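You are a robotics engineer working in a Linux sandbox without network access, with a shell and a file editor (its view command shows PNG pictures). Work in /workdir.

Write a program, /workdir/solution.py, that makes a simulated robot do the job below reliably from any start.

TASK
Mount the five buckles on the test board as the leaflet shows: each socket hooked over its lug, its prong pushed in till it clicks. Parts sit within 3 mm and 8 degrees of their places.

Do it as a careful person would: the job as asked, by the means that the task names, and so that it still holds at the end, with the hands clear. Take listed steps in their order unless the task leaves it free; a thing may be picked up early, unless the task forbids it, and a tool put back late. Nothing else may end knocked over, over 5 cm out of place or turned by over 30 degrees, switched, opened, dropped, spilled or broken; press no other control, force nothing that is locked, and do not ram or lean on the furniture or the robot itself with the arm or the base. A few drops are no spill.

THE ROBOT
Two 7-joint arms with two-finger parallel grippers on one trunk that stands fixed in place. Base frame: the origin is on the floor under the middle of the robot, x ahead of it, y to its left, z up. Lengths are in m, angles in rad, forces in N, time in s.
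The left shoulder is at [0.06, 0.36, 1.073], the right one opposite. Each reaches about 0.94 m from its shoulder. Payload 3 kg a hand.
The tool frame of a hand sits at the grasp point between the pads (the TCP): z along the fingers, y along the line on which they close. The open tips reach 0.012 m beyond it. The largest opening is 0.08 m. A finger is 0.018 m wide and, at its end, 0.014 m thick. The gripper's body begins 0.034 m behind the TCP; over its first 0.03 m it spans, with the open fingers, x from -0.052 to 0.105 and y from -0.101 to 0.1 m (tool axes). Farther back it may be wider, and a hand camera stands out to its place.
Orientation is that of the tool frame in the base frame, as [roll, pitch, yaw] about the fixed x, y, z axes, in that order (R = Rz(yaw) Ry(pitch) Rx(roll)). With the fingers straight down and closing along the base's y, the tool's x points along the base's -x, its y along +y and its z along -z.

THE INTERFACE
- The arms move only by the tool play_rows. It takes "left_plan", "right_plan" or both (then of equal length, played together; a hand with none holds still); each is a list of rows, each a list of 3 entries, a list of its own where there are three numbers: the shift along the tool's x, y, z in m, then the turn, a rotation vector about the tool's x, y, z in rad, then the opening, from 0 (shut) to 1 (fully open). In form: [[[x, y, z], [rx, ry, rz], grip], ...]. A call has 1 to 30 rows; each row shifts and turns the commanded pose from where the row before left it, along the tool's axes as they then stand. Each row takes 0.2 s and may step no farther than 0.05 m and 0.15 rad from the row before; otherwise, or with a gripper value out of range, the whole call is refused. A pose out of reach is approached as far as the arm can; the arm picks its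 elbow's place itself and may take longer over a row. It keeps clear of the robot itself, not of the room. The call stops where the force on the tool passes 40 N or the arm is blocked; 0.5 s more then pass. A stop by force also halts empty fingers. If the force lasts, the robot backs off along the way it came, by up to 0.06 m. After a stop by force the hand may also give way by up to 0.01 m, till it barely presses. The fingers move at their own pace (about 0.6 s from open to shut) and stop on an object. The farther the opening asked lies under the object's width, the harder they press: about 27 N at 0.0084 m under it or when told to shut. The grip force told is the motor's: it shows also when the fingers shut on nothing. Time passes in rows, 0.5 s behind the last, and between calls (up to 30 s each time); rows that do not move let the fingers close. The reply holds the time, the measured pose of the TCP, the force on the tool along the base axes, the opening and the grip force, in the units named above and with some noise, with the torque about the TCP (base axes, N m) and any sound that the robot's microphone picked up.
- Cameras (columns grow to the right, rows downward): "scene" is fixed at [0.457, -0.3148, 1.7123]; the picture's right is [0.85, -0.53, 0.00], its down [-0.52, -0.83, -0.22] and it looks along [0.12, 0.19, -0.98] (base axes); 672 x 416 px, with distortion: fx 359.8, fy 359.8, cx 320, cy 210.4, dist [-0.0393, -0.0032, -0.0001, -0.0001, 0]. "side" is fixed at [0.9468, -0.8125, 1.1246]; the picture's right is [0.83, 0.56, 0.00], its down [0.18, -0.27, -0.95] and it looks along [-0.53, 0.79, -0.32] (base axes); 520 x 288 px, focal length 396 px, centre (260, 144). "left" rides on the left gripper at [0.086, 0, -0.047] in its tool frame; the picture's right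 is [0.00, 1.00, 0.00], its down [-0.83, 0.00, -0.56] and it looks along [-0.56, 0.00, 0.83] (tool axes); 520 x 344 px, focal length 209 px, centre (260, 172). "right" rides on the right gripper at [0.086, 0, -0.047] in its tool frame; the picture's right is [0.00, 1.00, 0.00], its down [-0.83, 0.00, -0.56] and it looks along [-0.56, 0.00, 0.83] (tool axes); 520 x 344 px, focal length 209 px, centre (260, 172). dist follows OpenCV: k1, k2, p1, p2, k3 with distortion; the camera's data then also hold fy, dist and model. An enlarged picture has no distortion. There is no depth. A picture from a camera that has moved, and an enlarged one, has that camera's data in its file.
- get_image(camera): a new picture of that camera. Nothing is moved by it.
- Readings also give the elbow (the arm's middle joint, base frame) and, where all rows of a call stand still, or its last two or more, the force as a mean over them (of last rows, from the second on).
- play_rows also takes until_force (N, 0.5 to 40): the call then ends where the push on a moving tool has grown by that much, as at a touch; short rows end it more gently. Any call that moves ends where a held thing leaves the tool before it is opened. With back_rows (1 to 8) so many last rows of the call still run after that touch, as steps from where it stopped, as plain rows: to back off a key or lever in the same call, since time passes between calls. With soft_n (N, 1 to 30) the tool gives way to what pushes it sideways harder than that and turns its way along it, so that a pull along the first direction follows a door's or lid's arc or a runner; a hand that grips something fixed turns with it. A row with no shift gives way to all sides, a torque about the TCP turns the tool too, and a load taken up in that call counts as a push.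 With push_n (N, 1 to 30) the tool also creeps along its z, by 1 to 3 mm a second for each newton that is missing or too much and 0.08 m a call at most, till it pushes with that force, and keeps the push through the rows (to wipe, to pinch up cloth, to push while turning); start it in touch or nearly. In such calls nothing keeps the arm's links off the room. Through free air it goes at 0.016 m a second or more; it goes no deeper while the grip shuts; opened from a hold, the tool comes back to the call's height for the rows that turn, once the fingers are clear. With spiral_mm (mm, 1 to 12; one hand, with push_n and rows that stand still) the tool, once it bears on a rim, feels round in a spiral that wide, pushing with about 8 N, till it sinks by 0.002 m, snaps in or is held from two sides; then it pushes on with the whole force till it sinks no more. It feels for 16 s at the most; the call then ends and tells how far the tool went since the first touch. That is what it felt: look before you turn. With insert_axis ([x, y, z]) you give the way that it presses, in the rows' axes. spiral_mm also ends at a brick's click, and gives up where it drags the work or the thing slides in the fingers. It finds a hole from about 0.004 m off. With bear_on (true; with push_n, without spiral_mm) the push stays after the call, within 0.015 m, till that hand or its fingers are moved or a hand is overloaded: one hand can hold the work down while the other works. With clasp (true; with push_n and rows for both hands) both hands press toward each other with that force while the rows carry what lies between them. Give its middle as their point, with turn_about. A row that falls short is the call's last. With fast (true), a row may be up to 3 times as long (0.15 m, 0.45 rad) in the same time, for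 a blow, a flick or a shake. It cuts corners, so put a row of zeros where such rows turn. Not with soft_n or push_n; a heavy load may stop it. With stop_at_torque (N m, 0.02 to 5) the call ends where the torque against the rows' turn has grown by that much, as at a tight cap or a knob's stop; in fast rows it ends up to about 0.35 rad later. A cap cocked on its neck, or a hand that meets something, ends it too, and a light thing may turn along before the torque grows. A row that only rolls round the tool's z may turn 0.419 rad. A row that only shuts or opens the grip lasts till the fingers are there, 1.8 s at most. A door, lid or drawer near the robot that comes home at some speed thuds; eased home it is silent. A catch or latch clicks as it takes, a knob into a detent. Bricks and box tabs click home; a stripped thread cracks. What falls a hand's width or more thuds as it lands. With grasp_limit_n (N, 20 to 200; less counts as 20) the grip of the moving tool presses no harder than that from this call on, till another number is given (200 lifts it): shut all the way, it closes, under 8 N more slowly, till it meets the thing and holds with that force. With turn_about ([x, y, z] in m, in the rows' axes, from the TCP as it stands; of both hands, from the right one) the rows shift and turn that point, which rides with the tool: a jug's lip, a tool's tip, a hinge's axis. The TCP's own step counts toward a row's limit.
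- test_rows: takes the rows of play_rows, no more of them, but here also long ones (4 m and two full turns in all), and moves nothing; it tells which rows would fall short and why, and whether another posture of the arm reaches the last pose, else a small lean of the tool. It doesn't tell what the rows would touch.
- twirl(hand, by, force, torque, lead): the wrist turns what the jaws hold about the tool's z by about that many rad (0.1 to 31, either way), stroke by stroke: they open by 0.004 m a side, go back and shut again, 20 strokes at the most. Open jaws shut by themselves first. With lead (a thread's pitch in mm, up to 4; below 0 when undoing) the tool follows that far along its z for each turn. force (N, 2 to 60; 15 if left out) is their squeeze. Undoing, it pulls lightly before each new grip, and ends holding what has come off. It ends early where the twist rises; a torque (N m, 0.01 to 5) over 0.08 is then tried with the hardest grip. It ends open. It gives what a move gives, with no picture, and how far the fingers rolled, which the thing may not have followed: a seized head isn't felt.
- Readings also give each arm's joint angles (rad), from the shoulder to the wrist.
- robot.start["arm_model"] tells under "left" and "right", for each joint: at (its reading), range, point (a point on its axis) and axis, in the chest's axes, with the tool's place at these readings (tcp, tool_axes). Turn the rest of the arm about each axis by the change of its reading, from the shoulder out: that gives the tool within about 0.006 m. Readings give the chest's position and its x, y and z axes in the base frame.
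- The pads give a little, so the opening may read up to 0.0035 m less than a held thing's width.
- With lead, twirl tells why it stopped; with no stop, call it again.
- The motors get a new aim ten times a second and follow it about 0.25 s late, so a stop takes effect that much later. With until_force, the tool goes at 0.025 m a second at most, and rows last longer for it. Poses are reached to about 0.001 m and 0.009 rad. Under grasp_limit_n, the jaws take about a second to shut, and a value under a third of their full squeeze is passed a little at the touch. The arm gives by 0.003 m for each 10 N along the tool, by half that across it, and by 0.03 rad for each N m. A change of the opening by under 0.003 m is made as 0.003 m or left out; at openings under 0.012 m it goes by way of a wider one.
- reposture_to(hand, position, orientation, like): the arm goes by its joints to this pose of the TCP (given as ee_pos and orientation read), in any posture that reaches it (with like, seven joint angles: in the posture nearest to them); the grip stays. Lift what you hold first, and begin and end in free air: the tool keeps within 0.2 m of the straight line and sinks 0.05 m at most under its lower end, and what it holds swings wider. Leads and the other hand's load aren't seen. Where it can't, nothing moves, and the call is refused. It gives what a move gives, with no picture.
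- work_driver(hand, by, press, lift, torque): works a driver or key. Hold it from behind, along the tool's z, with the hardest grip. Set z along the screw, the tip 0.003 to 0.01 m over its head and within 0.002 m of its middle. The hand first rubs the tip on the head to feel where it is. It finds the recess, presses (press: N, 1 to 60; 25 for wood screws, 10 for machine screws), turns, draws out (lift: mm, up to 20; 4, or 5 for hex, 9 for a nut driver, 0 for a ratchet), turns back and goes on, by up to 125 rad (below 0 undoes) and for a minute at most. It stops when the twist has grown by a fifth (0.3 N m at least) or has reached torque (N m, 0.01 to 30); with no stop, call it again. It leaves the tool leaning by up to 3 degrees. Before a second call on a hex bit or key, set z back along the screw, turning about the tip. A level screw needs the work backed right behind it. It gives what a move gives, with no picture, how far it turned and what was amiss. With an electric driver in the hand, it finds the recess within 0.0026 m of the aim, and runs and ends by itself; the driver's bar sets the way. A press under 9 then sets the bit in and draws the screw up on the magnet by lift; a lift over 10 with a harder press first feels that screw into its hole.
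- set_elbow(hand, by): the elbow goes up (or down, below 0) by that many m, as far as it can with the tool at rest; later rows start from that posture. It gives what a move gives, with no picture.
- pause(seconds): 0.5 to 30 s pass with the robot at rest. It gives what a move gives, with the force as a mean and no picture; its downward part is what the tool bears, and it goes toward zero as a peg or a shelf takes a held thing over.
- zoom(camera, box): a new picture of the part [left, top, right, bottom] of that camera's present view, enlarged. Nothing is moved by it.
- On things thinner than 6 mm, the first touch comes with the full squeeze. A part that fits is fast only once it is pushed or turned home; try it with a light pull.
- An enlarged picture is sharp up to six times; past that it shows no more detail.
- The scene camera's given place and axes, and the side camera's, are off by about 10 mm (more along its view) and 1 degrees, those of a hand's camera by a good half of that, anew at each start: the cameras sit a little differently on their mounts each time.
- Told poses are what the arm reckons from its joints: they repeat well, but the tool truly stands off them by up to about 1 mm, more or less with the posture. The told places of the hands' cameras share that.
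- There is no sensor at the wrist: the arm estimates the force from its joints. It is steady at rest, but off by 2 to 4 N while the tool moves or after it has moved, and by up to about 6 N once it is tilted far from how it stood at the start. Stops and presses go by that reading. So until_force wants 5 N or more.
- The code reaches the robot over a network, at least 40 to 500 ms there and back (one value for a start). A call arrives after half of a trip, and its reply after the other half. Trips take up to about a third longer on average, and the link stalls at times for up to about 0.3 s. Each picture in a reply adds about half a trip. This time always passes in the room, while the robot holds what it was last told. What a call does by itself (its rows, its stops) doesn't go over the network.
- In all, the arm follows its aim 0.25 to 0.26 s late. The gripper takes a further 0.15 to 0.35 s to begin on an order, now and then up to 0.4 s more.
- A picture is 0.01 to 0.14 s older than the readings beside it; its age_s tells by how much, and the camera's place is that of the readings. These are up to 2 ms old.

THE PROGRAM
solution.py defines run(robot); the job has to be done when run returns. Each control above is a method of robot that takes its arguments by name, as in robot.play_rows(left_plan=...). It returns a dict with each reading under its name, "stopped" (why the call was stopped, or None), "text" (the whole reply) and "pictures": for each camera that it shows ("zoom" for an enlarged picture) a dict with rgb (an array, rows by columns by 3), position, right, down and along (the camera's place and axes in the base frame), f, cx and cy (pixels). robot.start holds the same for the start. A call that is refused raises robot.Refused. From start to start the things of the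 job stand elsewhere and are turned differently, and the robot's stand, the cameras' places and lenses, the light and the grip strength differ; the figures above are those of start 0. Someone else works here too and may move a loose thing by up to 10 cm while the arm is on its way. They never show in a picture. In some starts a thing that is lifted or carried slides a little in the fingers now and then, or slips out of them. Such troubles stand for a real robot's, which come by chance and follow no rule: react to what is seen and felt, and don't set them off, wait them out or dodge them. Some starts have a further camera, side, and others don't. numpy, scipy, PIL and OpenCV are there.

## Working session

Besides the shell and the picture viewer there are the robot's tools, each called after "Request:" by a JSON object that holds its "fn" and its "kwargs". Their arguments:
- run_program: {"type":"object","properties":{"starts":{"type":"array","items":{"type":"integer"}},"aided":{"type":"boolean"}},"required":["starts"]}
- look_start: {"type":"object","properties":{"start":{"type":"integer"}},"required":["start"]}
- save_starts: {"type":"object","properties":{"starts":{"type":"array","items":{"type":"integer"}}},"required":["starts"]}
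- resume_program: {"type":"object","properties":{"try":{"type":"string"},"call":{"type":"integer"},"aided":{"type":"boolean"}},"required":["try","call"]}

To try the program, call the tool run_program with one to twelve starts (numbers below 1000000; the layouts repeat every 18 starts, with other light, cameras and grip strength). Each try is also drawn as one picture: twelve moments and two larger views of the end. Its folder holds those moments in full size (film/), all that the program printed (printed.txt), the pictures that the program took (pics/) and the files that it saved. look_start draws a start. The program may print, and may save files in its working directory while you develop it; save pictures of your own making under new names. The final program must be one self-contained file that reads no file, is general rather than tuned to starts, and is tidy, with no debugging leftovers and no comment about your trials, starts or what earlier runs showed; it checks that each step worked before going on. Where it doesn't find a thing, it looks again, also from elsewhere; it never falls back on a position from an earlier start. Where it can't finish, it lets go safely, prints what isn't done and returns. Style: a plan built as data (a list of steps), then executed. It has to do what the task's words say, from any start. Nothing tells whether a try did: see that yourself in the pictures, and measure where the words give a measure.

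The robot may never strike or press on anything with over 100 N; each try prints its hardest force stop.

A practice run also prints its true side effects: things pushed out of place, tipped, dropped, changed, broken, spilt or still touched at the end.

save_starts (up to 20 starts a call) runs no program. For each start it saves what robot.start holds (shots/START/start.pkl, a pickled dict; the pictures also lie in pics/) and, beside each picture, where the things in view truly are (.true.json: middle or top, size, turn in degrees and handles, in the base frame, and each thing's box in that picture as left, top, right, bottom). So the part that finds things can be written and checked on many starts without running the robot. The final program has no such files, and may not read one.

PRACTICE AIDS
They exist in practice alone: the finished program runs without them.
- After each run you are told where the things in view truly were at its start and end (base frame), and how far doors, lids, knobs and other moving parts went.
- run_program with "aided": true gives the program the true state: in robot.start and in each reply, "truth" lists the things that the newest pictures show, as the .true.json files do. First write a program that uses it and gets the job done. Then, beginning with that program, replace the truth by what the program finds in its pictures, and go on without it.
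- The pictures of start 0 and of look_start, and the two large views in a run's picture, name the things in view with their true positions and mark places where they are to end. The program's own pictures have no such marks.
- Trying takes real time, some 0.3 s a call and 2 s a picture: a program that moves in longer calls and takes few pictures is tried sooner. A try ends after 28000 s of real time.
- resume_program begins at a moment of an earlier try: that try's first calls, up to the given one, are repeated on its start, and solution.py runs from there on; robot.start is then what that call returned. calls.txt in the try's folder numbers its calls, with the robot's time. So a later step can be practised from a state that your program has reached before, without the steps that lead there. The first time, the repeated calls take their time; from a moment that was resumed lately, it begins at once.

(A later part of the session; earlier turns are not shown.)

```bash
cd /workdir && ls && wc -l src/*.py && cat build.py
```

```text
bares.pkl
build.py
cases.pkl
cases1.pkl
dev.py
e1.py
e2.py
e3.py
ev.py
final_v5.py
final_v6.py
lay.py
lay2.py
lay3.py
lib0.py
m.png
m1.py
m2.py
m3.py
m4.py
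m5.py
m6.py
mont.py
off.py
pics
runs
shots
solution.py
src
src_v1
src_v2
src_v3
src_v4
src_v5
src_v6
src_v6w
start0
summ.py
t1.py
t10.py
t11.py
t12.py
t13.py
t14.py
t15.py
t16.py
t17.py
t18.py
t19.py
t2.py
t20.py
t21.py
t22.py
t23.py
t24.py
t25.py
t26.py
t27.py
t28.py
t29.py
t3.py
t30.py
t31.py
t32.py
t33.py
t34.py
t35.py
t4.py
t5.py
t6.py
t7.py
t7b.py
t8.py
t9.py
tmp
tmp.png
x
  110 src/a_geom.py
  161 src/b_shapes.py
  301 src/c_vision.py
  192 src/d_arm.py
  153 src/e_map.py
  288 src/f_bench.py
  167 src/g_plan.py
  397 src/h_steps.py
 1769 total
import glob,sys
files=sorted(glob.glob('/workdir/src/[a-y]_*.py'))
extra=sys.argv[1:]
if extra and extra[0].startswith('upto='):
    files=[f for f in files if f.split('/')[-1][0]<=extra[0][5:]]; extra=extra[1:]
txt='\n\n'.join(open(f).read().rstrip('\n')+'\n' for f in files+extra)
open('/workdir/solution.py','w').write(txt)
compile(txt,'s','exec'); print(len(txt.splitlines()),'lines')
```

```bash
cd /workdir && cat src/a_geom.py src/b_shapes.py src/c_vision.py
```

```text
"""Mount five buckles on the test board: every socket over its lug, then every prong into its socket.

The hand cameras are calibrated on the board, and parts are found by laying drawings of them on the
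edges in a picture. The job is the list PLAN at the end of this file: each step has a test that tells
whether it is done, and the first step that is not done is always the next one to be carried out.
"""

import contextlib
import copy
import functools
import itertools
from collections import Counter, namedtuple

import cv2
import numpy as np
from scipy.ndimage import gaussian_filter1d
from scipy.optimize import least_squares
from scipy.spatial.transform import Rotation
from scipy.stats import siegelslopes

MM = 1e-3
DEG = np.pi / 180


# ---------------------------------------------------------------------------
# Poses: 4 x 4 matrices
# ---------------------------------------------------------------------------

def rigid(shift=(0, 0, 0), turn=(0, 0, 0)):
    """The pose with this origin and this rotation vector."""
    pose = np.eye(4)
    pose[:3, :3] = cv2.Rodrigues(np.array(turn, float))[0]
    pose[:3, 3] = shift
    return pose


def shifted(x=0.0, y=0.0, z=0.0):
    return rigid((x, y, z))


def raised(pose, height):
    return shifted(z=height) @ pose


def level(place, yaw):
    return rigid(place, (0, 0, yaw))


def inverse(pose):
    return np.linalg.inv(pose)


def carried(pose, points):
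    """Points of a frame, expressed in the frame that the pose is given in."""
    return np.asarray(points, float) @ pose[:3, :3].T + pose[:3, 3]


def turn_of(pose):
    return Rotation.from_matrix(pose[:3, :3]).as_rotvec()


def yaw_of(pose):
    return np.arctan2(pose[1, 0], pose[0, 0])


def upright_axis(pose):
    return np.argmax(abs(pose[2, :3]))


def wrapped(angle):
    return (angle + np.pi) % (2 * np.pi) - np.pi


def apart(a, b):
    """Distance and angle between two poses."""
    step = inverse(a) @ b
    return np.linalg.norm(step[:3, 3]), np.linalg.norm(turn_of(step))


def between(a, b, step, turn):
    """Evenly spaced poses that lead from a to b, ending at b."""
    distance, angle = apart(a, b)
    count = int(max(1, np.ceil(distance / step), np.ceil(angle / turn)))
    rotation = turn_of(inverse(a) @ b)
    shift = b[:3, 3] - a[:3, 3]
    return [rigid(share * shift) @ a @ rigid(turn=share * rotation)
            for share in np.arange(1, count + 1) / count]


def tool_at(place, heading=0.0, lean=0.0):
    """A tool pose with the fingers down, in a level frame.

    At heading 0 the jaws close along x and the hand camera looks along +y.
    A positive lean points the fingers the way that the camera looks.
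    """
    fingers_down = np.eye(4)
    fingers_down[:3, :3] = [[0, -1, 0], [-1, 0, 0], [0, 0, -1]]
    return level(place, heading) @ rigid(turn=(lean, 0, 0)) @ fingers_down


def heading_of(tool):
    return np.arctan2(-tool[1, 1], -tool[0, 1])


def box_points(x, y, z, spacing=1.0):
    """A grid of points that fills a box, corners included."""
    axes = [np.linspace(low, high, int((high - low) / spacing) + 2) for low, high in (x, y, z)]
    return np.stack(np.meshgrid(*axes), -1).reshape(-1, 3)


# ---------------------------------------------------------------------------
# The kit. Drawings are in mm: x to the right, y the way a prong goes in, z up.
# A socket's origin lies under the middle of its mouth and a prong's under the
# middle of its shoulder, so the halves of a shut buckle have the same pose.
# The board's origin is the middle of its top face.
# ---------------------------------------------------------------------------

STRAP = {"red": 15, "yellow": 20, "green": 25, "blue": 32, "black": 40}
BRIGHT = ("red", "yellow", "green", "blue")
LUG_X = {"red": -128.5, "yellow": -76.0, "green": -18.5, "blue": 45.0, "black": 116.0}
LUG_Y, LUG_HEIGHT = 52.6, 16.0
MARK_Y = (-75.8, -64.0)
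BOARD_HALF, BOARD_THICKNESS = (157.1, 79.6), 16.0
SLOT_FROM_END = 7.4
PRONG_BODY = 23.05


def mirrored(half):
    half = np.array(half, float)
    return np.vstack([half, half[::-1] * [-1, 1]])


def oblong(width, near, far, x=0.0):
    return mirrored([(width / 2, near), (width / 2, far)]) + [x, 0]


def arc(x, y, radius, start, end, count):
    return [(x + radius * np.cos(a), y + radius * np.sin(a)) for a in np.linspace(start, end, count)]


def chain(outline, z, closed=True):
    corners = [(x, y, z) for x, y in outline]
    return list(zip(corners, corners[1:] + corners[:closed]))


class Shape:
    """A thing as the edges that a camera sees of it and the upright prisms that fill it."""

    CELL = 0.25

    def __init__(self, edges, prisms, spacing):
        points, tangents = [], []
        for start, end in np.array(edges, float):
            length = np.linalg.norm(end - start)
            count = max(1, int(length / spacing))
            points += [start + (end - start) * (k + 0.5) / count for k in range(count)]
            tangents += [(end - start) / length] * count
        self.points, self.tangents = np.array(points) * MM, np.array(tangents)
        self.edges, self.prisms = edges, prisms
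        outlines = np.vstack([outline for outline, _, _ in prisms])
        self.top = max(high for _, _, high in prisms)
        self.corners = box_points(*zip(outlines.min(0), outlines.max(0)), (0, self.top), 1e3) * MM
        self.middle = self.corners.mean(0)
        self.origin = outlines.min(0) - 1
        size = ((outlines.max(0) + 1 - self.origin) / self.CELL).astype(int)
        self.low, self.high = np.full((2, size[1], size[0]), np.nan, np.float32)
        for outline, low, high in prisms:
            cells = np.zeros(self.low.shape, np.uint8)
            cv2.fillPoly(cells, [np.round((outline - self.origin) / self.CELL).astype(np.int32)], 1)
            inside = cv2.erode(cells, np.ones((3, 3))) > 0
            self.low[inside], self.high[inside] = low + 0.05, high - 0.05

    def visible_from(self, eye):
        """Which edge points the thing itself does not hide from an eye in its frame."""
        rays = eye - self.points
        rays /= np.linalg.norm(rays, axis=1, keepdims=True)
        probes = self.points[:, None] / MM + np.arange(0.6, 40, 0.5)[:, None] * rays[:, None]
        cells = np.round((probes[..., :2] - self.origin) / self.CELL).astype(int)
        column = cells[..., 0].clip(0, self.low.shape[1] - 1)
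        row = cells[..., 1].clip(0, self.low.shape[0] - 1)
        return ~((probes[..., 2] > self.low[row, column]) & (probes[..., 2] < self.high[row, column])).any(1)


class Part:
    """One half of a buckle; its sizes grow with the width of the strap.

    The jaws take it at its `waist`, and fingertips slide it by its `back`.
    Its `seat`, and its `lane` on the free ground before that, are poses on the board.
    """

    def __init__(self, colour, kind):
        self.colour, self.kind, self.name = colour, kind, f"{colour} {kind}"
        strap = STRAP[colour]
        extra = strap - 15
        width, height = strap + 8, 10.85 + 0.098 * extra
        socket_length = 32.15 + 0.652 * extra
        arm_length = 18.27 + 0.649 * extra
        notch = (8.5 + 0.263 * extra, 17.4 + 0.53 * extra)
        if kind == "socket":
            self.shape = self._socket(strap, width, height, socket_length, notch, 3.75 + 0.112 * extra)
            self.waist = (notch[1] + socket_length - 4) / 2 * MM
            self.back = socket_length / 2 * MM
        else:
            self.shape = self._prong(strap, width, height, arm_length)
            self.waist = -13 * MM
            self.back = -PRONG_BODY / 2 * MM
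        self.size = np.ptp(self.shape.corners, axis=0)
        self.section = box_points(*self.shape.corners[[0, -1], :2].T, (5 * MM, 5 * MM), 4 * MM)[::2]
        self.tine_length = arm_length * MM
        self.seat = shifted(LUG_X[colour] * MM, (LUG_Y + SLOT_FROM_END - socket_length) * MM)
        self.lane = self.seat @ shifted(y=-(arm_length + 24 if kind == "prong" else 72) * MM)

    @staticmethod
    def _socket(strap, width, height, length, notch, notch_depth):
        half_chord = (notch[1] - notch[0]) / 2
        radius = (half_chord ** 2 + notch_depth ** 2) / (2 * notch_depth)
        sweep = np.arcsin(half_chord / radius)
        outline = mirrored(
            [(width / 2, 0)]
            + arc(width / 2 - notch_depth + radius, np.mean(notch), radius, np.pi + sweep, np.pi - sweep, 9)
            + arc(width / 2 - 4, length - 4, 4, 0, np.pi / 2, 6))
        slot = oblong(strap, length - SLOT_FROM_END - 3, length - SLOT_FROM_END + 3)
        mouth = oblong(width - 4, 2.05, height - 1.85)
        edges = chain(outline, 0) + chain(outline, height) + chain(slot, height)
        edges += [((a[0], 0, a[1]), (b[0], 0, b[1])) for a, b in chain(mouth, 0)]
        edges += [((x, y, 0), (x, y, height)) for x in (-width / 2, width / 2) for y in (0, *notch)]
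        return Shape(edges, [(outline, 0, height)], 0.8)

    @staticmethod
    def _prong(strap, width, height, length):
        side, low, high = width / 2, 2.4, height - 2.4
        body = mirrored(arc(side - 4, 4 - PRONG_BODY, 4, -np.pi / 2, 0, 6) + [(side, 0)])
        barb = (1.58 + 0.427 * length, 2.2 + 0.659 * length)
        arm = np.array([(side - 3, 0), (side - 3, barb[0]), (side - 1.15, barb[0]), (side - 1.15, barb[1]),
                        (side - 4.7, length), (side - 6.6, length), (side - 5.23, barb[0]), (side - 5.23, 0)])
        guide = oblong(1.43 + 0.113 * strap, 0, 0.797 * length)
        tines = [arm, arm * [-1, 1], guide]
        edges = chain(body, 0) + chain(body, height)
        edges += chain(oblong(strap, -11.2, -7.1), height) + chain(oblong(strap, -18.74, -14.6), height)
        edges += [((x, 0, 0), (x, 0, height)) for x in (-side, side)]
        for tine in tines:
            edges += chain(tine, low, closed=False) + chain(tine, high, closed=False)
        return Shape(edges, [(body, 0, height)] + [(tine, low, high) for tine in tines], 0.8)


def board_shape():
    """The board's outline, its colour marks and its lugs."""
    edges = chain(oblong(2 * BOARD_HALF[0], -BOARD_HALF[1], BOARD_HALF[1]), 0)
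    prisms = []
    for colour, x in LUG_X.items():
        edges += chain(oblong(STRAP[colour] + 6.75, *MARK_Y, x), 0)
        width, near, far = STRAP[colour] - 1.75, LUG_Y - 2.2, LUG_Y + 2.2
        side = [(width / 2, 0), (width / 2, LUG_HEIGHT - 2.2), (width / 2 - 1.75, LUG_HEIGHT - 0.4)]
        for a, b in chain(mirrored(side) + [x, 0], 0):
            edges += [((a[0], y, a[1]), (b[0], y, b[1])) for y in (near, far)]
        prisms.append((oblong(width, near, far, x), 0, LUG_HEIGHT - 1.2))
    return Shape(edges, prisms, 1.5)


BOARD = board_shape()
BOARD_PLATE = MM * box_points((-BOARD_HALF[0], BOARD_HALF[0]), (-BOARD_HALF[1], BOARD_HALF[1]),
                              (-BOARD_THICKNESS, 0), 1e3)
LUGS = [MM * box_points((x - STRAP[colour] / 2, x + STRAP[colour] / 2), (LUG_Y - 3, LUG_Y + 3), (0, LUG_HEIGHT), 1e3)
        for colour, x in LUG_X.items()]
TABLE_Z = -BOARD_THICKNESS * MM
SOCKETS = {colour: Part(colour, "socket") for colour in STRAP}
PRONGS = {colour: Part(colour, "prong") for colour in STRAP}
PARTS = [*SOCKETS.values(), *PRONGS.values()]
HALVES = {colour: (SOCKETS[colour], PRONGS[colour]) for colour in STRAP}
BUCKLES = {colour: Shape(socket.shape.edges + prong.shape.edges, prong.shape.prisms + socket.shape.prisms, 0.8)
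           for colour, (socket, prong) in HALVES.items()}
# ---------------------------------------------------------------------------
# Pictures
# ---------------------------------------------------------------------------

# `support` is the share of a thing's edges that were found; `extent` counts edges that coincide only once.
Fit = namedtuple("Fit", "pose support extent")

SPOT_HEIGHT = 6 * MM
ON_EDGE = [rigid(turn=np.multiply(turn, DEG)) for turn in ((0, 90, 0), (90, 0, 0), (-90, 0, 0))]


class View:
    """An undistorted picture with its camera, which truly stands at `frame` @ its told pose @ `fix`."""

    def __init__(self, picture, fix=np.eye(4), frame=np.eye(4)):
        self.rgb = np.asarray(picture["rgb"], np.float32)
        self.size = np.array(self.rgb.shape[1::-1])
        self.focal = picture["f"]
        self.centre = np.array([picture["cx"], picture["cy"]]) - 0.5
        axes = np.column_stack([picture["right"], picture["down"], picture["along"]])
        self.told = frame @ rigid(picture["position"], Rotation.from_matrix(axes).as_rotvec())
        self.camera = self.told @ fix
        self.hidden = np.zeros(self.rgb.shape[:2], np.uint8)

    def project(self, points, camera=None):
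        seen = carried(inverse(self.camera if camera is None else camera), points)
        return self.centre + self.focal * seen[..., :2] / np.maximum(seen[..., 2:], 1e-3)

    def on_plane(self, pixels, height):
        """Where the rays through these pixels meet the level plane at this height."""
        flat = (np.atleast_2d(pixels) - self.centre) / self.focal
        rays = np.column_stack([flat, np.ones(len(flat))]) @ self.camera[:3, :3].T
        eye = self.camera[:3, 3]
        return eye + rays * ((height - eye[2]) / np.minimum(rays[:, 2:], -1e-3))

    def scale_at(self, point):
        """Pixels to the metre near a point."""
        return self.focal / np.linalg.norm(point - self.camera[:3, 3])

    def outline(self, corners):
        """A mask of the part of the picture that a thing with these corners covers."""
        hull = cv2.convexHull(np.round(self.project(corners).clip(-1e4, 1e4)).astype(np.int32))
        return cv2.fillConvexPoly(np.zeros_like(self.hidden), hull, 1)

    def hide(self, corners):
        if carried(inverse(self.camera), corners)[:, 2].min() > 5 * MM:
            self.hidden |= self.outline(corners)

    def shows(self, pixels, border=3):
        inside = ((pixels > border) & (pixels < self.size - 1 - border)).all(-1)
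        cells = np.round(pixels.clip(0, self.size - 1)).astype(int)
        return inside & (self.hidden[cells[..., 1], cells[..., 0]] == 0)


def sample(image, pixels, border=cv2.BORDER_REPLICATE):
    pixels = pixels.astype(np.float32)
    return cv2.remap(image, pixels[..., 0], pixels[..., 1], cv2.INTER_LINEAR, borderMode=border)


def shares(pixels, size):
    """Weights with which points that fall on the same spot of a picture count as one."""
    _, spot, counts = np.unique(np.floor(pixels / size) @ [1, 1e5], return_inverse=True, return_counts=True)
    return 1 / counts[spot]


def find_edges(view, pixels, normals, reach):
    """Offset and strength of the best colour edge within `reach` pixels along each normal."""
    step = max(0.4, reach / 20)
    blur = max(0.9, reach / 8)
    offsets = np.arange(-np.ceil((reach + 2 * blur) / step), np.ceil((reach + 2 * blur) / step) + 1) * step
    lines = pixels[:, None] + offsets[:, None] * normals[:, None]
    along = normals[:, None, ::-1] * [1, -1]
    profiles = sum(sample(view.rgb, lines + k * along) for k in range(-2, 3)) / 5
    slopes = np.linalg.norm(gaussian_filter1d(profiles, blur / step, axis=1, order=1, mode="nearest"), axis=-1)
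    before, here, after = slopes[:, :-2], slopes[:, 1:-1], slopes[:, 2:]
    offsets = offsets[1:-1]
    peaks = (here > before) & (here >= after) & (abs(offsets) <= reach)
    best = np.arange(len(pixels)), np.argmax(peaks * np.sqrt(here) * np.exp(-(offsets / reach) ** 2), axis=1)
    bend = np.minimum(before[best] - 2 * here[best] + after[best], -1e-6)
    nudge = (0.5 * (before[best] - after[best]) / bend).clip(-0.5, 0.5)
    return offsets[best[1]] + nudge * step, peaks[best] * here[best] * 2.5 * blur / step


def match_edges(view, shape, pose, camera, reach):
    """Pair the visible edge points of a shape with edges in the picture."""
    points = carried(pose, shape.points)
    pixels = view.project(points, camera)
    chosen = np.flatnonzero(view.shows(pixels) & shape.visible_from(carried(inverse(pose), camera[:3, 3])))
    if not len(chosen):
        return shape.points[chosen], pixels[chosen], pixels[chosen], np.zeros(0)
    pixels = pixels[chosen]
    ahead = view.project(points[chosen] + 0.1 * MM * shape.tangents[chosen] @ pose[:3, :3].T, camera) - pixels
    normals = ahead[:, ::-1] * [1, -1] / np.linalg.norm(ahead, axis=1, keepdims=True).clip(1e-9)
    offsets, strengths = find_edges(view, pixels, normals, reach)
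    weights = ((strengths - 4) / 16).clip(0, 1)
    return shape.points[chosen], pixels + offsets[:, None] * normals, normals, weights


def align(shape, views, place, spread, reach):
    """Find the numbers that lay a shape's edges on those in the pictures.

    `place` turns the numbers into the shape's pose and one camera pose for each view,
    `spread` tells how far each number is likely to be from zero, and `reach` how far off
    an edge may be at first. Also gives the support and the extent of the fit.
    """
    spread = np.array(spread, float)
    numbers = np.zeros(len(spread))
    pose, _ = place(numbers)
    scales = [view.scale_at(carried(pose, shape.middle)) for view in views]
    widest = max(scales) * reach
    for shrink in [0.7 ** k for k in range(30) if widest * 0.7 ** k > 2] + [0, 0]:
        pose, cameras = place(numbers)
        reaches = [max(2.0, scale * reach * shrink) for scale in scales]
        matches = [match_edges(view, shape, pose, camera, width)
                   for view, camera, width in zip(views, cameras, reaches)]
        weights = np.concatenate([match[3] for match in matches])

        def misses(trial):
            pose, cameras = place(trial)
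            return np.concatenate([
                ((view.project(carried(pose, points), camera) - pixels) * normals).sum(1) / width
                for view, camera, width, (points, pixels, normals, _) in zip(views, cameras, reaches, matches)])

        miss = misses(numbers)
        slopes = np.array([(misses(numbers + 0.01 * step) - miss) / 0.01 for step in np.diag(spread)]).T
        change = np.zeros(len(spread))
        for softness in (0.7, 0.4, 0.3):
            weighted = slopes.T * weights / (1 + ((miss + slopes @ change) / softness) ** 2)
            change = -np.linalg.solve(weighted @ slopes + np.eye(len(spread)), weighted @ miss + numbers / spread)
        numbers = numbers + change * spread
    found = np.sqrt(weights) * (abs(misses(numbers)) < 0.6)
    once = np.concatenate([shares(match[1], 0.4 * MM * scale) for match, scale in zip(matches, scales)])
    return numbers, found.sum() / max(len(found), 40), found @ once / max(len(found), 40)


def fit(shape, views, guess, shift, turn, reach):
    """Refine a thing's pose; `shift` and `turn` tell how unsure the guess is about the thing's axes."""
    pivot = rigid(shape.middle)

    def place(numbers):
        return guess @ pivot @ rigid(numbers[:3], numbers[3:]) @ inverse(pivot), [view.camera for view in views]

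    numbers, support, extent = align(shape, views, place, np.maximum([*shift, *turn], 1e-6), reach)
    return Fit(place(numbers)[0], support, extent)


def spaced(reach, step):
    """Values from -reach to reach, about a step apart, zero among them."""
    return np.linspace(-reach, reach, 1 + 2 * int(np.ceil(reach / step)))


def best_match(shape, view, guess, pivot, axis, shift, turn, step):
    """The pose at which a shape best meets a picture's edges, of those that a turn about one
    of its axes through `pivot` and a slide across that axis give."""
    stride = step * view.scale_at(carried(guess, shape.middle))
    smooth = cv2.GaussianBlur(view.rgb, (0, 0), max(0.8, 0.43 * stride))
    across, down = (cv2.Sobel(smooth, -1, *order) for order in ((1, 0), (0, 1)))
    tensor = np.dstack([(across ** 2 - down ** 2).sum(-1), 2 * (across * down).sum(-1)])
    size = np.linalg.norm(tensor, axis=-1, keepdims=True)
    grain = tensor / (size + 3 * np.median(size) + 1e-6) * (view.hidden == 0)[..., None]
    seen = np.flatnonzero(shape.visible_from(carried(inverse(guess), view.camera[:3, 3])))
    seen = seen[::1 + len(seen) // 250]
    slides = np.array(list(itertools.product(spaced(shift, step), repeat=2)))
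    slides = np.insert(slides, axis, 0, axis=1) @ guess[:3, :3].T
    best, most = guess, -np.inf
    for angle in spaced(turn, step / (16 * MM)):
        pose = guess @ rigid(pivot, angle * np.eye(3)[axis]) @ rigid(-pivot)
        points = carried(pose, shape.points[seen])
        ahead = view.project(points + 0.1 * MM * shape.tangents[seen] @ pose[:3, :3].T) - view.project(points)
        angles = 2 * np.arctan2(ahead[:, 0], -ahead[:, 1])
        found = sample(grain, view.project(points + slides[:, None]), cv2.BORDER_CONSTANT)
        agreement = found[..., 0] * np.cos(angles) + found[..., 1] * np.sin(angles)
        scores = agreement @ shares(view.project(points), stride)
        if scores.max() > most:
            best, most = rigid(slides[scores.argmax()]) @ pose, scores.max()
    return best


def fit_lying(shape, view, guess, shift, turn):
    """The pose of a thing that rests on level ground within `shift` and `turn` of a guess."""
    rough = best_match(shape, view, guess, shape.middle, upright_axis(guess), shift, turn, 0.7 * MM)
    up = np.eye(3)[upright_axis(guess)]
    return fit(shape, [view], rough, (1 - up) * 2 * MM, up * 3 * DEG, 1.2 * MM)


def fit_anyhow(shape, view, spot, rest=np.eye(4)):
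    """The pose of a thing that is seen at a spot on the ground, tipped as by `rest` and turned any way."""
    tipped = rest @ rigid(-shape.middle)
    height = carried(tipped, shape.corners)[:, 2].max()
    middle = view.on_plane(view.project(spot + [0, 0, SPOT_HEIGHT]), spot[2] + height)[0]
    fits = []
    for quarter in range(4):
        guess = level(middle, quarter * 90 * DEG) @ tipped
        rough = best_match(shape, view, guess, shape.middle, upright_axis(guess), 12 * MM, 45 * DEG, 1.6 * MM)
        fits.append(fit_lying(shape, view, rough, 2 * MM, 4 * DEG))
    return max(fits, key=lambda found: found.support)


def fit_held(shape, view, tool, held):
    """The pose of a thing between the pads, where it may have slid and tipped since it was seen as `held`."""
    guess = tool @ held
    closing = np.argmax(abs(held[1, :3]))
    pivot = np.array([*inverse(held)[:2, 3], shape.middle[2]])
    rough = best_match(shape, view, guess, pivot, closing, 9 * MM, 25 * DEG, 1.0 * MM)
    across = np.eye(3)[closing]
    stayed, slid = (fit(shape, [view], start, (2 - across) * MM, (1 + 3 * across) * DEG, 1.5 * MM)
                    for start in (guess, rough))
    return slid if slid.extent > stayed.extent + 0.03 else stayed


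def chroma(rgb):
    """Redness and blueness as log ratios to green, and the log brightness."""
    logs = np.log(rgb + 8)
    return logs[..., 0] - logs[..., 1], logs[..., 2] - logs[..., 1], logs.mean(-1)


def colour_score(rgb, colour):
    """Above zero where a picture has one of the bright colours."""
    red, blue, _ = chroma(rgb)
    if colour == "red":
        return np.minimum(red - 0.42, blue + 0.25)
    if colour == "yellow":
        return np.minimum(-blue - 0.68, 0.4 - red)
    if colour == "green":
        return np.minimum(-red - 0.24, -blue)
    return np.minimum(blue - 0.33, 0.02 - red)


def has_colour(view, part, pose):
    """Whether a picture shows a part's own colour where its back would be in this pose."""
    half = part.size[0] / 2 - 3 * MM
    back = box_points((-half, half), (part.back - 9 * MM, part.back + 9 * MM), part.size[[2, 2]], 2 * MM)
    pixels = view.project(carried(pose, back))
    pixels = pixels[view.shows(pixels)]
    if len(pixels) < len(back) / 4:
        return False
    rgb = np.median(sample(view.rgb, pixels[None])[0], axis=0)
    return part.colour == next((colour for colour in BRIGHT if colour_score(rgb, colour) > 0), "black")


def find_marks(view):
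    """The board's pose from its row of colour marks, and the marks' pixels; or None."""
    smooth = cv2.GaussianBlur(view.rgb, (0, 0), 0.7)
    eye = view.camera[:3, 3]
    blobs = {}
    for colour in BRIGHT:
        _, _, stats, centres = cv2.connectedComponentsWithStats((colour_score(smooth, colour) > 0).astype(np.uint8))
        keep = 1 + np.flatnonzero(stats[1:, cv2.CC_STAT_AREA] >= 8)
        if not len(keep):
            return None
        spots, right, down = (view.on_plane(centres[keep] + step, eye[2] - 1) - eye
                              for step in ((0, 0), (1, 0), (0, 1)))
        areas = stats[keep, cv2.CC_STAT_AREA] * abs(np.cross(right - spots, down - spots)[:, 2])
        blobs[colour] = spots, areas, centres[keep]
    best, least = None, 1.0
    span = (LUG_X["blue"] - LUG_X["red"]) * MM
    for first, last in itertools.product(blobs["red"][0], blobs["blue"][0]):
        drop = span / max(np.linalg.norm(last - first), 1e-6)
        if not 0.55 < eye[2] - drop < 0.95:
            continue
        cost, pixels = 0.0, []
        for colour in BRIGHT:
            spots, areas, centres = blobs[colour]
            due = first + (last - first) * (LUG_X[colour] - LUG_X["red"]) * MM / span
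            area = (STRAP[colour] + 7) * (MARK_Y[1] - MARK_Y[0]) * MM ** 2
            costs = np.hypot(np.linalg.norm(spots - due, axis=1) * drop / (6 * MM),
                             np.log(areas.clip(1e-12) * drop ** 2 / area) / 0.8)
            cost = max(cost, costs.min())
            pixels.append(centres[costs.argmin()])
        if cost < least:
            at_red = level(eye + first * drop, np.arctan2(*(last - first)[1::-1]))
            best, least = (at_red @ shifted(-LUG_X["red"] * MM, -np.mean(MARK_Y) * MM), np.array(pixels)), cost
    return best


def calibrate(views):
    """The board's pose and a hand camera's fix from views of the board; or None."""
    sightings = [(view, marks) for view in views if (marks := find_marks(view))]
    if len(sightings) < 3:
        return None
    marks = MM * np.array([(LUG_X[colour], np.mean(MARK_Y), 0) for colour in BRIGHT])
    spread = np.array([10 * MM] * 3 + [1 * DEG] * 3 + [30 * MM] * 3 + [5 * DEG])

    def unpack(numbers):
        return sightings[0][1][0] @ level(numbers[6:9], numbers[9]), rigid(numbers[:3], numbers[3:6])

    def misses(numbers):
        board, fix = unpack(numbers)
        return np.concatenate([(view.project(carried(board, marks), view.told @ fix) - pixels).ravel()
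                               for view, (_, pixels) in sightings] + [0.5 * numbers / spread])

    rough = least_squares(misses, np.zeros(10), x_scale=spread, loss="soft_l1").x

    def place(numbers):
        board, fix = unpack(rough + numbers)
        return board, [view.told @ fix for view in views]

    numbers, support, _ = align(BOARD, views, place, spread, 6 * MM)
    return (*unpack(rough + numbers), support)
```

```bash
cd /workdir && cat src/d_arm.py src/e_map.py
```

```text
# ---------------------------------------------------------------------------
# An arm
# ---------------------------------------------------------------------------

FULL_OPENING = 80 * MM
FINGER_END, FINGER_HALF_WIDTH = 13 * MM, 9 * MM
WRIST_BACK, WRIST_ASIDE = 0.207, 0.088
FULL_FOLD, FULL_STRETCH = 0.22, 0.72
HANDS_APART = 0.165
WRIST_SWING, ELBOW_DRIFT = 155 * DEG, 35 * DEG
LONGEST_CALL = 30


class Trouble(Exception):
    """Something went wrong; the message tells what."""


def finger_boxes(opening):
    """The tips and roots of both fingers as ranges along the tool's axes."""
    return [((-half, half), sorted((side * opening / 2, side * (opening / 2 + thickness))), depth)
            for side in (-1, 1)
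            for half, thickness, depth in ((FINGER_HALF_WIDTH, 14.5 * MM, (-6 * MM, FINGER_END)),
                                           (10.5 * MM, 26 * MM, (-34 * MM, -6 * MM)))]


HAND_BOXES = MM * np.array([
    [(-21, 21), (-101, 101), (-60, -34)],
    [(-30, 30), (-101, 101), (-100, -60)],
    [(-52, -30), (-15, 15), (-90, -50)],
    [(78, 110), (-21, 21), (-72, -38)],
    [(30, 80), (-15, 15), (-100, -60)],
    [(-50, 50), (-50, 50), (-290, -100)]])
HAND_BODY = np.vstack([box_points(*box, 16 * MM) for box in HAND_BOXES])


@functools.lru_cache(maxsize=None)
def hand_points(opening):
    """Points that fill the hand, set closest in the fingertips."""
    return np.vstack([HAND_BODY] + [box_points(*box, 3.5 * MM if box[2][1] > 0 else 9 * MM)
                                    for box in finger_boxes(opening)])


class Arm:
    """One arm with its gripper and its camera."""

    def __init__(self, robot, side):
        self.robot, self.side = robot, side
        model = robot.start["arm_model"][side]
        self.shoulder = np.add(robot.start["chest position"], model["point"][0])
        self.home = tool_at(self.shoulder + [0.32, 0, 0.08], -90 * DEG)
        self.first_joint_sense = np.sign(model["axis"][0][2])
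        self.jaws = FULL_OPENING
        self.frame = self.fix = np.eye(4)
        self.calibrated = False
        self.heard = ""
        self.read(robot.start)
        self.lens = View(robot.start["pictures"][side])
        self.mount = inverse(self.pose) @ self.lens.told

    @property
    def pose(self):
        return self.frame @ self.told

    def read(self, reply):
        angles = reply[f"{self.side}_orientation"]
        self.told = rigid(reply[f"{self.side}_ee_pos"], Rotation.from_euler("xyz", angles).as_rotvec())
        self.joints = reply[f"{self.side}_joint angles"]
        self.opening = reply[f"{self.side}_opening"]
        self.force = np.array(reply[f"{self.side}_ft_force"])
        self.stopped = reply.get("stopped")
        self.heard += str(reply.get("heard", ""))

    def clicked(self):
        return "snap" in self.heard or "click" in self.heard

    def slack(self, tool):
        """By how much a tool pose lies within the arm's reach, at its far or its near end."""
        flange = carried(tool, (0, 0, -WRIST_BACK)) - self.shoulder
        along = flange @ tool[:3, 2]
        wrist = np.hypot(along, np.linalg.norm(flange - along * tool[:3, 2]) - WRIST_ASIDE)
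        return min(FULL_STRETCH - wrist, wrist - FULL_FOLD, np.linalg.norm(flange[:2]) - FULL_FOLD)

    def bearing(self, place):
        return np.arctan2(*(place - self.shoulder)[1::-1])

    def easy_heading(self, place):
        """The heading that leaves the last joint in the middle of its range."""
        return self.bearing(place) - (45 if self.side == "right" else 135) * DEG

    def twist(self, tool):
        return wrapped(heading_of(tool) - self.easy_heading(tool[:3, 3]))

    def has_room(self, tool, margin=0.0):
        """Whether a tool pose has this much slack and keeps clear of the other arm at its home."""
        gap = carried(tool, (0, 0, -WRIST_BACK)) - self.home[:3, 3] * [1, -1, 1]
        return self.slack(tool) > margin and np.linalg.norm([*gap[:2], min(gap[2], 0)]) > HANDS_APART

    def can_reach(self, tool, margin=0.0):
        return self.has_room(tool, margin) and abs(self.twist(tool)) < WRIST_SWING

    def within_reach(self, tool, margin):
        """A tool pose, shifted towards the shoulder or away from it if it lacks room."""
        outward = (tool[:3, 3] - self.shoulder) * [1, 1, 0]
        outward /= np.linalg.norm(outward)
        options = (rigid(shift * outward) @ tool for shift in sorted(spaced(0.4, 0.01), key=abs))
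        return next((option for option in options if self.has_room(option, margin)), tool)

    def viewpoint(self, eye, heading, lean):
        """A tool pose that brings the camera as near to this place and heading as is easy to reach."""
        easy, bias = self.easy_heading(eye), self.twist(self.pose) / 2
        twist = np.clip(wrapped(heading - easy - bias) + bias, -125 * DEG, 125 * DEG)
        tool = tool_at((0, 0, 0), easy + twist, lean)
        return self.within_reach(rigid(eye - carried(tool, self.mount[:3, 3])) @ tool, 40 * MM)

    def plan(self, poses):
        """The rows that lead through these poses, as an argument for the robot."""
        steps = [inverse(a) @ b for a, b in zip([self.pose] + poses, poses)]
        rows = [[step[:3, 3].tolist(), turn_of(step).tolist(), self.jaws / FULL_OPENING] for step in steps]
        return {f"{self.side}_plan": rows}

    def follow(self, poses, **options):
        """Go through these poses, unless something stops the arm."""
        for first in range(0, len(poses), LONGEST_CALL):
            self.read(self.robot.play_rows(**self.plan(poses[first:first + LONGEST_CALL]), **options))
            if self.stopped:
                break

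    def move(self, target, step, **options):
        self.follow(between(self.pose, target, step, 0.05), **options)

    def path(self, stations):
        """Poses that lead through the stations, with the wrist turning the way that its range allows."""
        poses = [self.pose]
        for station in stations:
            turn = self.twist(station) - self.twist(poses[-1])
            if abs(turn) > 90 * DEG:
                middle = (station[:3, 3] + poses[-1][:3, 3]) / 2
                halfway = tool_at(middle, self.easy_heading(middle) + self.twist(poses[-1]) + turn / 2)
                poses += between(poses[-1], halfway, 30 * MM, 0.12)
            distance, angle = apart(poses[-1], station)
            if distance > 0.1 * MM or angle > 0.1 * DEG:
                poses += between(poses[-1], station, 30 * MM, 0.12) + [station]
        return poses[1:]

    def travel(self, stations):
        """Go briskly through free air."""
        self.follow(self.path(stations))
        if self.stopped:
            raise Trouble(f"the {self.side} arm did not get through: {self.stopped}")
        distance, angle = apart(self.pose, stations[-1])
        if distance > 10 * MM or angle > 5 * DEG:
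            raise Trouble(f"the {self.side} arm fell short")

    def unwind(self):
        """Bring the elbow back over the line from the shoulder to the hand, if it has drifted aside."""
        if abs(self.joints[2]) > ELBOW_DRIFT:
            upright = np.array(self.joints, float)
            upright[[0, 2, 4]] = self.first_joint_sense * self.bearing(self.told[:3, 3]), 0, 0
            angles = Rotation.from_matrix(self.told[:3, :3]).as_euler("xyz")
            with contextlib.suppress(self.robot.Refused):
                self.read(self.robot.reposture_to(hand=self.side, position=self.told[:3, 3].tolist(),
                                                  orientation=angles.tolist(), like=upright.tolist()))

    def lower(self, target, step, force):
        """Go down to a pose, but only till the hand touches; gives the height that is left."""
        self.move(target, step, until_force=force)
        return self.pose[2, 3] - target[2, 3]

    def set_jaws(self, opening):
        self.jaws = min(opening, FULL_OPENING)
        self.follow([self.pose] * 3)

    def look(self, points=None, margin=0.0):
        """A picture from the hand camera, enlarged on these points if any are given."""
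        if points is None:
            picture = self.robot.get_image(camera=self.side)["pictures"][self.side]
        else:
            camera, size = self.pose @ self.mount @ self.fix, self.lens.size
            pixels = self.lens.project(points, camera)
            pad = margin * self.lens.focal / np.linalg.norm(np.mean(points, 0) - camera[:3, 3])
            low, high = pixels.min(0) - pad, pixels.max(0) + pad
            half = size / 2 * np.clip(((high - low) / size).max(), 1 / 6, 0.95)
            middle = np.clip((low + high) / 2, half, size - half)
            box = np.round([*(middle - half), *(middle + half)]).astype(int).tolist()
            picture = self.robot.zoom(camera=self.side, box=box)["pictures"]["zoom"]
        view = View(picture, self.fix, self.frame)
        for box in finger_boxes(self.opening):
            view.hide(carried(self.pose, box_points(*box)))
        return view

    def settle(self):
        self.read(self.robot.pause(seconds=0.5))
# ---------------------------------------------------------------------------
# What else stands on the table
# ---------------------------------------------------------------------------

def table_colour(view, board):
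    """A picture's redness, blueness and brightness, and those of the table top round the board."""
    layers = chroma(cv2.GaussianBlur(view.rgb, (0, 0), 0.6))
    spots = box_points((-0.26, 0.26), (-0.19, 0.1), (TABLE_Z, TABLE_Z), 5 * MM)
    spots = spots[(abs(spots[:, :2]) > np.add(BOARD_HALF, 15) * MM).any(1)]
    pixels = view.project(carried(board, spots))
    pixels = pixels[view.shows(pixels)]
    if len(pixels) < 200:
        return layers, np.full(3, np.nan)
    return layers, np.median(sample(np.dstack(layers), pixels[None])[0], axis=0)


def table_mask(view, board):
    """Where a picture shows the bare table top, in warm light or in cool."""
    (red, blue, light), top = table_colour(view, board)
    warmth = 0.57 * (red - top[0]) - 0.82 * (blue - top[1])
    tint = 0.82 * (red - top[0]) + 0.57 * (blue - top[1])
    like = (warmth > -0.115) & (warmth < 0.26) & (abs(tint) < 0.07) & (light > top[2] - 1.3) & (view.hidden == 0)
    total, count = (cv2.blur(np.float32(layer), (41, 41)) for layer in (warmth * like, like))
    like &= (warmth + 0.07) * count > total
    return cv2.morphologyEx(like.astype(np.uint8), cv2.MORPH_OPEN, np.ones((3, 3)))


def colour_spots(view, board, colour):
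    """The places, on the table or on the board, of patches that may be a part of this colour."""
    if colour == "black":
        (red, blue, light), top = table_colour(view, board)
        mask = (light < top[2] - 0.6) & (abs(red) < 0.25) & (abs(blue - 0.1) < 0.28)
    else:
        mask = colour_score(cv2.GaussianBlur(view.rgb, (0, 0), 0.6), colour) > 0
    mark = np.column_stack([oblong(STRAP[colour] + 13, MARK_Y[0] - 3, MARK_Y[1] + 3, LUG_X[colour]), np.zeros(4)])
    mask = mask & (view.hidden == 0) & (view.outline(carried(board, mark * MM)) == 0)
    mask = cv2.morphologyEx(mask.astype(np.uint8), cv2.MORPH_CLOSE, np.ones((3, 3)))
    open_ground = table_mask(view, board) | view.outline(carried(board, BOARD_PLATE))
    count, labels, stats, centres = cv2.connectedComponentsWithStats(mask)
    spots, eye = [], view.camera[:3, 3]
    for label in range(1, count):
        spot = view.on_plane(centres[label], board[2, 3] + SPOT_HEIGHT)[0]
        if (abs(carried(inverse(board), spot)[:2]) < np.multiply(BOARD_HALF, MM)).all():
            spot[2] = board[2, 3]
        else:
            spot = view.on_plane(centres[label], board[2, 3] + TABLE_Z + SPOT_HEIGHT)[0] - [0, 0, SPOT_HEIGHT]
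        drop = eye[2] - spot[2]
        area = stats[label, cv2.CC_STAT_AREA] * (((spot - eye) @ view.camera[:3, 2]) ** 3 / drop / view.focal ** 2)
        if not 0.25 < area / np.prod(SOCKETS[colour].size[:2]) < 3:
            continue
        near, far = (cv2.dilate((labels == label).astype(np.uint8), np.ones((size, size))) for size in (7, 15))
        if open_ground[far > near].mean() > 0.3 and np.linalg.norm((spot - eye)[:2]) < drop:
            spots.append(spot)
    return spots


def likeness(views, spots):
    """How well pictures agree, from -1 to 1, on the pattern that they show at a grid of spots."""
    patterns = []
    for view in views:
        pixels = view.project(spots)
        shown, grey = np.float32(view.shows(pixels)), np.log(sample(view.rgb, pixels).mean(-1) + 8)
        fine, coarse = (cv2.GaussianBlur(grey * shown, (0, 0), blur) / (cv2.GaussianBlur(shown, (0, 0), blur) + 1e-6)
                        for blur in (1, 4))
        patterns.append(((fine - coarse) * shown, shown))
    pairs = list(itertools.permutations(patterns, 2))
    together = sum((a * b).sum() for (a, _), (b, _) in pairs)
    return together / (sum((a ** 2 * shown).sum() for (a, _), (_, shown) in pairs) + 1e-6)


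class Clutter:
    """A map of the room taken up by things other than the kit, in level layers.

    A cell counts as free once a camera has seen the table top through it, and so does
    a cell that has nothing under it to stand on or that lies over the leaflet's face.
    """

    CELL, LAYER, LAYERS = 4 * MM, 10 * MM, 29
    CORNER, SIZE = (-0.5, -0.42), (270, 200)

    def __init__(self, board, views, known):
        """`known` holds the corners of the things that are to be left out."""
        self.origin = board @ shifted(*self.CORNER, TABLE_Z)
        masks = [table_mask(view, board) for view in views]
        seen = [sum(self.laid_out(mask, view, layer) for mask, view in zip(masks, views))
                for layer in range(self.LAYERS)]
        in_sight = sum(self.laid_out(1 - view.hidden, view, 0) for view in views)
        kit = np.zeros_like(in_sight)
        for corners in known:
            cv2.fillConvexPoly(kit, cv2.convexHull(np.round(self.cells(corners)[:, :2]).astype(np.int32)), 1)
        kit = cv2.dilate(kit, np.ones((5, 5)))
        top = self.table_top((2 * seen[0] >= in_sight) & (seen[0] > 1), kit, board)
        self.to_edge = self.distances_from(1 - top)
        taken = cv2.morphologyEx(top & (seen[0] == 0) & (1 - kit), cv2.MORPH_OPEN, np.ones((2, 2)))
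        over_feet = cv2.dilate(taken, np.ones((5, 5)))
        layers, ceiling = [taken], self.leaflet_heights(taken, views, board)
        for layer, counts in enumerate(seen[1:], 1):
            grown = cv2.dilate(layers[-1], np.ones((3, 3)))
            layers.append(grown & over_feet & (counts == 0) & (ceiling > layer * self.LAYER))
        self.distances = np.array([self.distances_from(layer) for layer in layers])

    def cells(self, points):
        return carried(inverse(self.origin), points) / [self.CELL, self.CELL, self.LAYER]

    def laid_out(self, mask, view, layer):
        """A picture's mask as the camera sees it through one layer."""
        lens = np.array([[view.focal, 0, view.centre[0]], [0, view.focal, view.centre[1]], [0, 0, 1]])
        plane = (inverse(view.camera) @ raised(self.origin, layer * self.LAYER))[:3, [0, 1, 3]]
        plane = lens @ plane * [self.CELL, self.CELL, 1]
        depth = plane[2, 0] * np.arange(self.SIZE[0]) + plane[2, 1] * np.arange(self.SIZE[1])[:, None] + plane[2, 2]
        return cv2.warpPerspective(mask, plane, self.SIZE, flags=cv2.WARP_INVERSE_MAP | cv2.INTER_NEAREST) & (depth > 0)

    def table_top(self, bare, kit, board):
        """The table's outline in front of the board's middle, taken to go on straight behind, where things hide it."""
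        column, row, _ = np.round(self.cells(board[:3, 3])).astype(int)
        _, labels = cv2.connectedComponents(cv2.morphologyEx(bare | kit, cv2.MORPH_OPEN, np.ones((5, 5)))[:row + 1])
        rows, columns = np.nonzero((labels == labels[row, column]) & bare[:row + 1])
        spots = np.int32([np.r_[columns, columns], np.r_[rows, np.full_like(rows, self.SIZE[1])]]).T
        return cv2.erode(cv2.fillConvexPoly(np.zeros_like(kit), cv2.convexHull(spots), 1), np.ones((3, 3)))

    def leaflet_heights(self, taken, views, board):
        """How high the leaflet, which leans back behind the board, stands in each cell; endless beside it."""
        column, row, _ = np.round(self.cells(carried(board, (0, BOARD_HALF[1] * MM, 0)))).astype(int)
        columns = np.arange(self.SIZE[0])
        fronts = row + taken[row:].argmax(0)
        slope, offset = siegelslopes(fronts[column - 40:column + 40], columns[column - 40:column + 40])
        _, runs = cv2.connectedComponents(np.uint8([abs(fronts - slope * columns - offset) < 2]))
        edge = columns[runs[0] == runs[0, column]]
        spots = np.float32([edge, fronts[edge]]).T * self.CELL
        right, ahead, *middle = cv2.fitLine(spots, cv2.DIST_L2, 0, 0.01, 0.01).ravel()
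        foot = level((*middle, 0), np.arctan2(ahead, right))
        half = len(edge) * self.CELL / 2
        face = np.stack(np.meshgrid(spaced(half, 3 * MM), 0, np.arange(10, 160, 3) * MM), -1)[0]
        agreement, lean = max((likeness(views, carried(self.origin @ foot @ rigid(turn=(-lean, 0, 0)), face)), lean)
                              for lean in np.arange(1, 50) * DEG)
        cells = np.dstack([*np.meshgrid(columns, np.arange(self.SIZE[1])), np.zeros(taken.shape)]) * self.CELL
        along, back, _ = carried(inverse(foot), cells).transpose(2, 0, 1)
        on_face = (abs(along) < half + 4 * self.CELL) & (back > -3 * self.CELL) & (agreement > 0.4)
        return np.where(on_face, back / np.tan(lean), np.inf)

    def distances_from(self, mask):
        return np.minimum(cv2.distanceTransform((mask == 0).astype(np.uint8), cv2.DIST_L2, 5), 100) * self.CELL

    def lookup(self, layers, points):
        cells = np.floor(self.cells(points) + [0.5, 0.5, 0]).astype(int)
        column, row, layer = cells.clip(0, np.array(layers.shape[::-1]) - 1).T
        return layers[layer, row, column][cells[:, 2] < self.LAYERS].min(initial=1.0)

    def clearance(self, points):
        return self.lookup(self.distances, points) - self.CELL / 2

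    def inside_edge(self, points):
        return self.lookup(self.to_edge[None], points)
```

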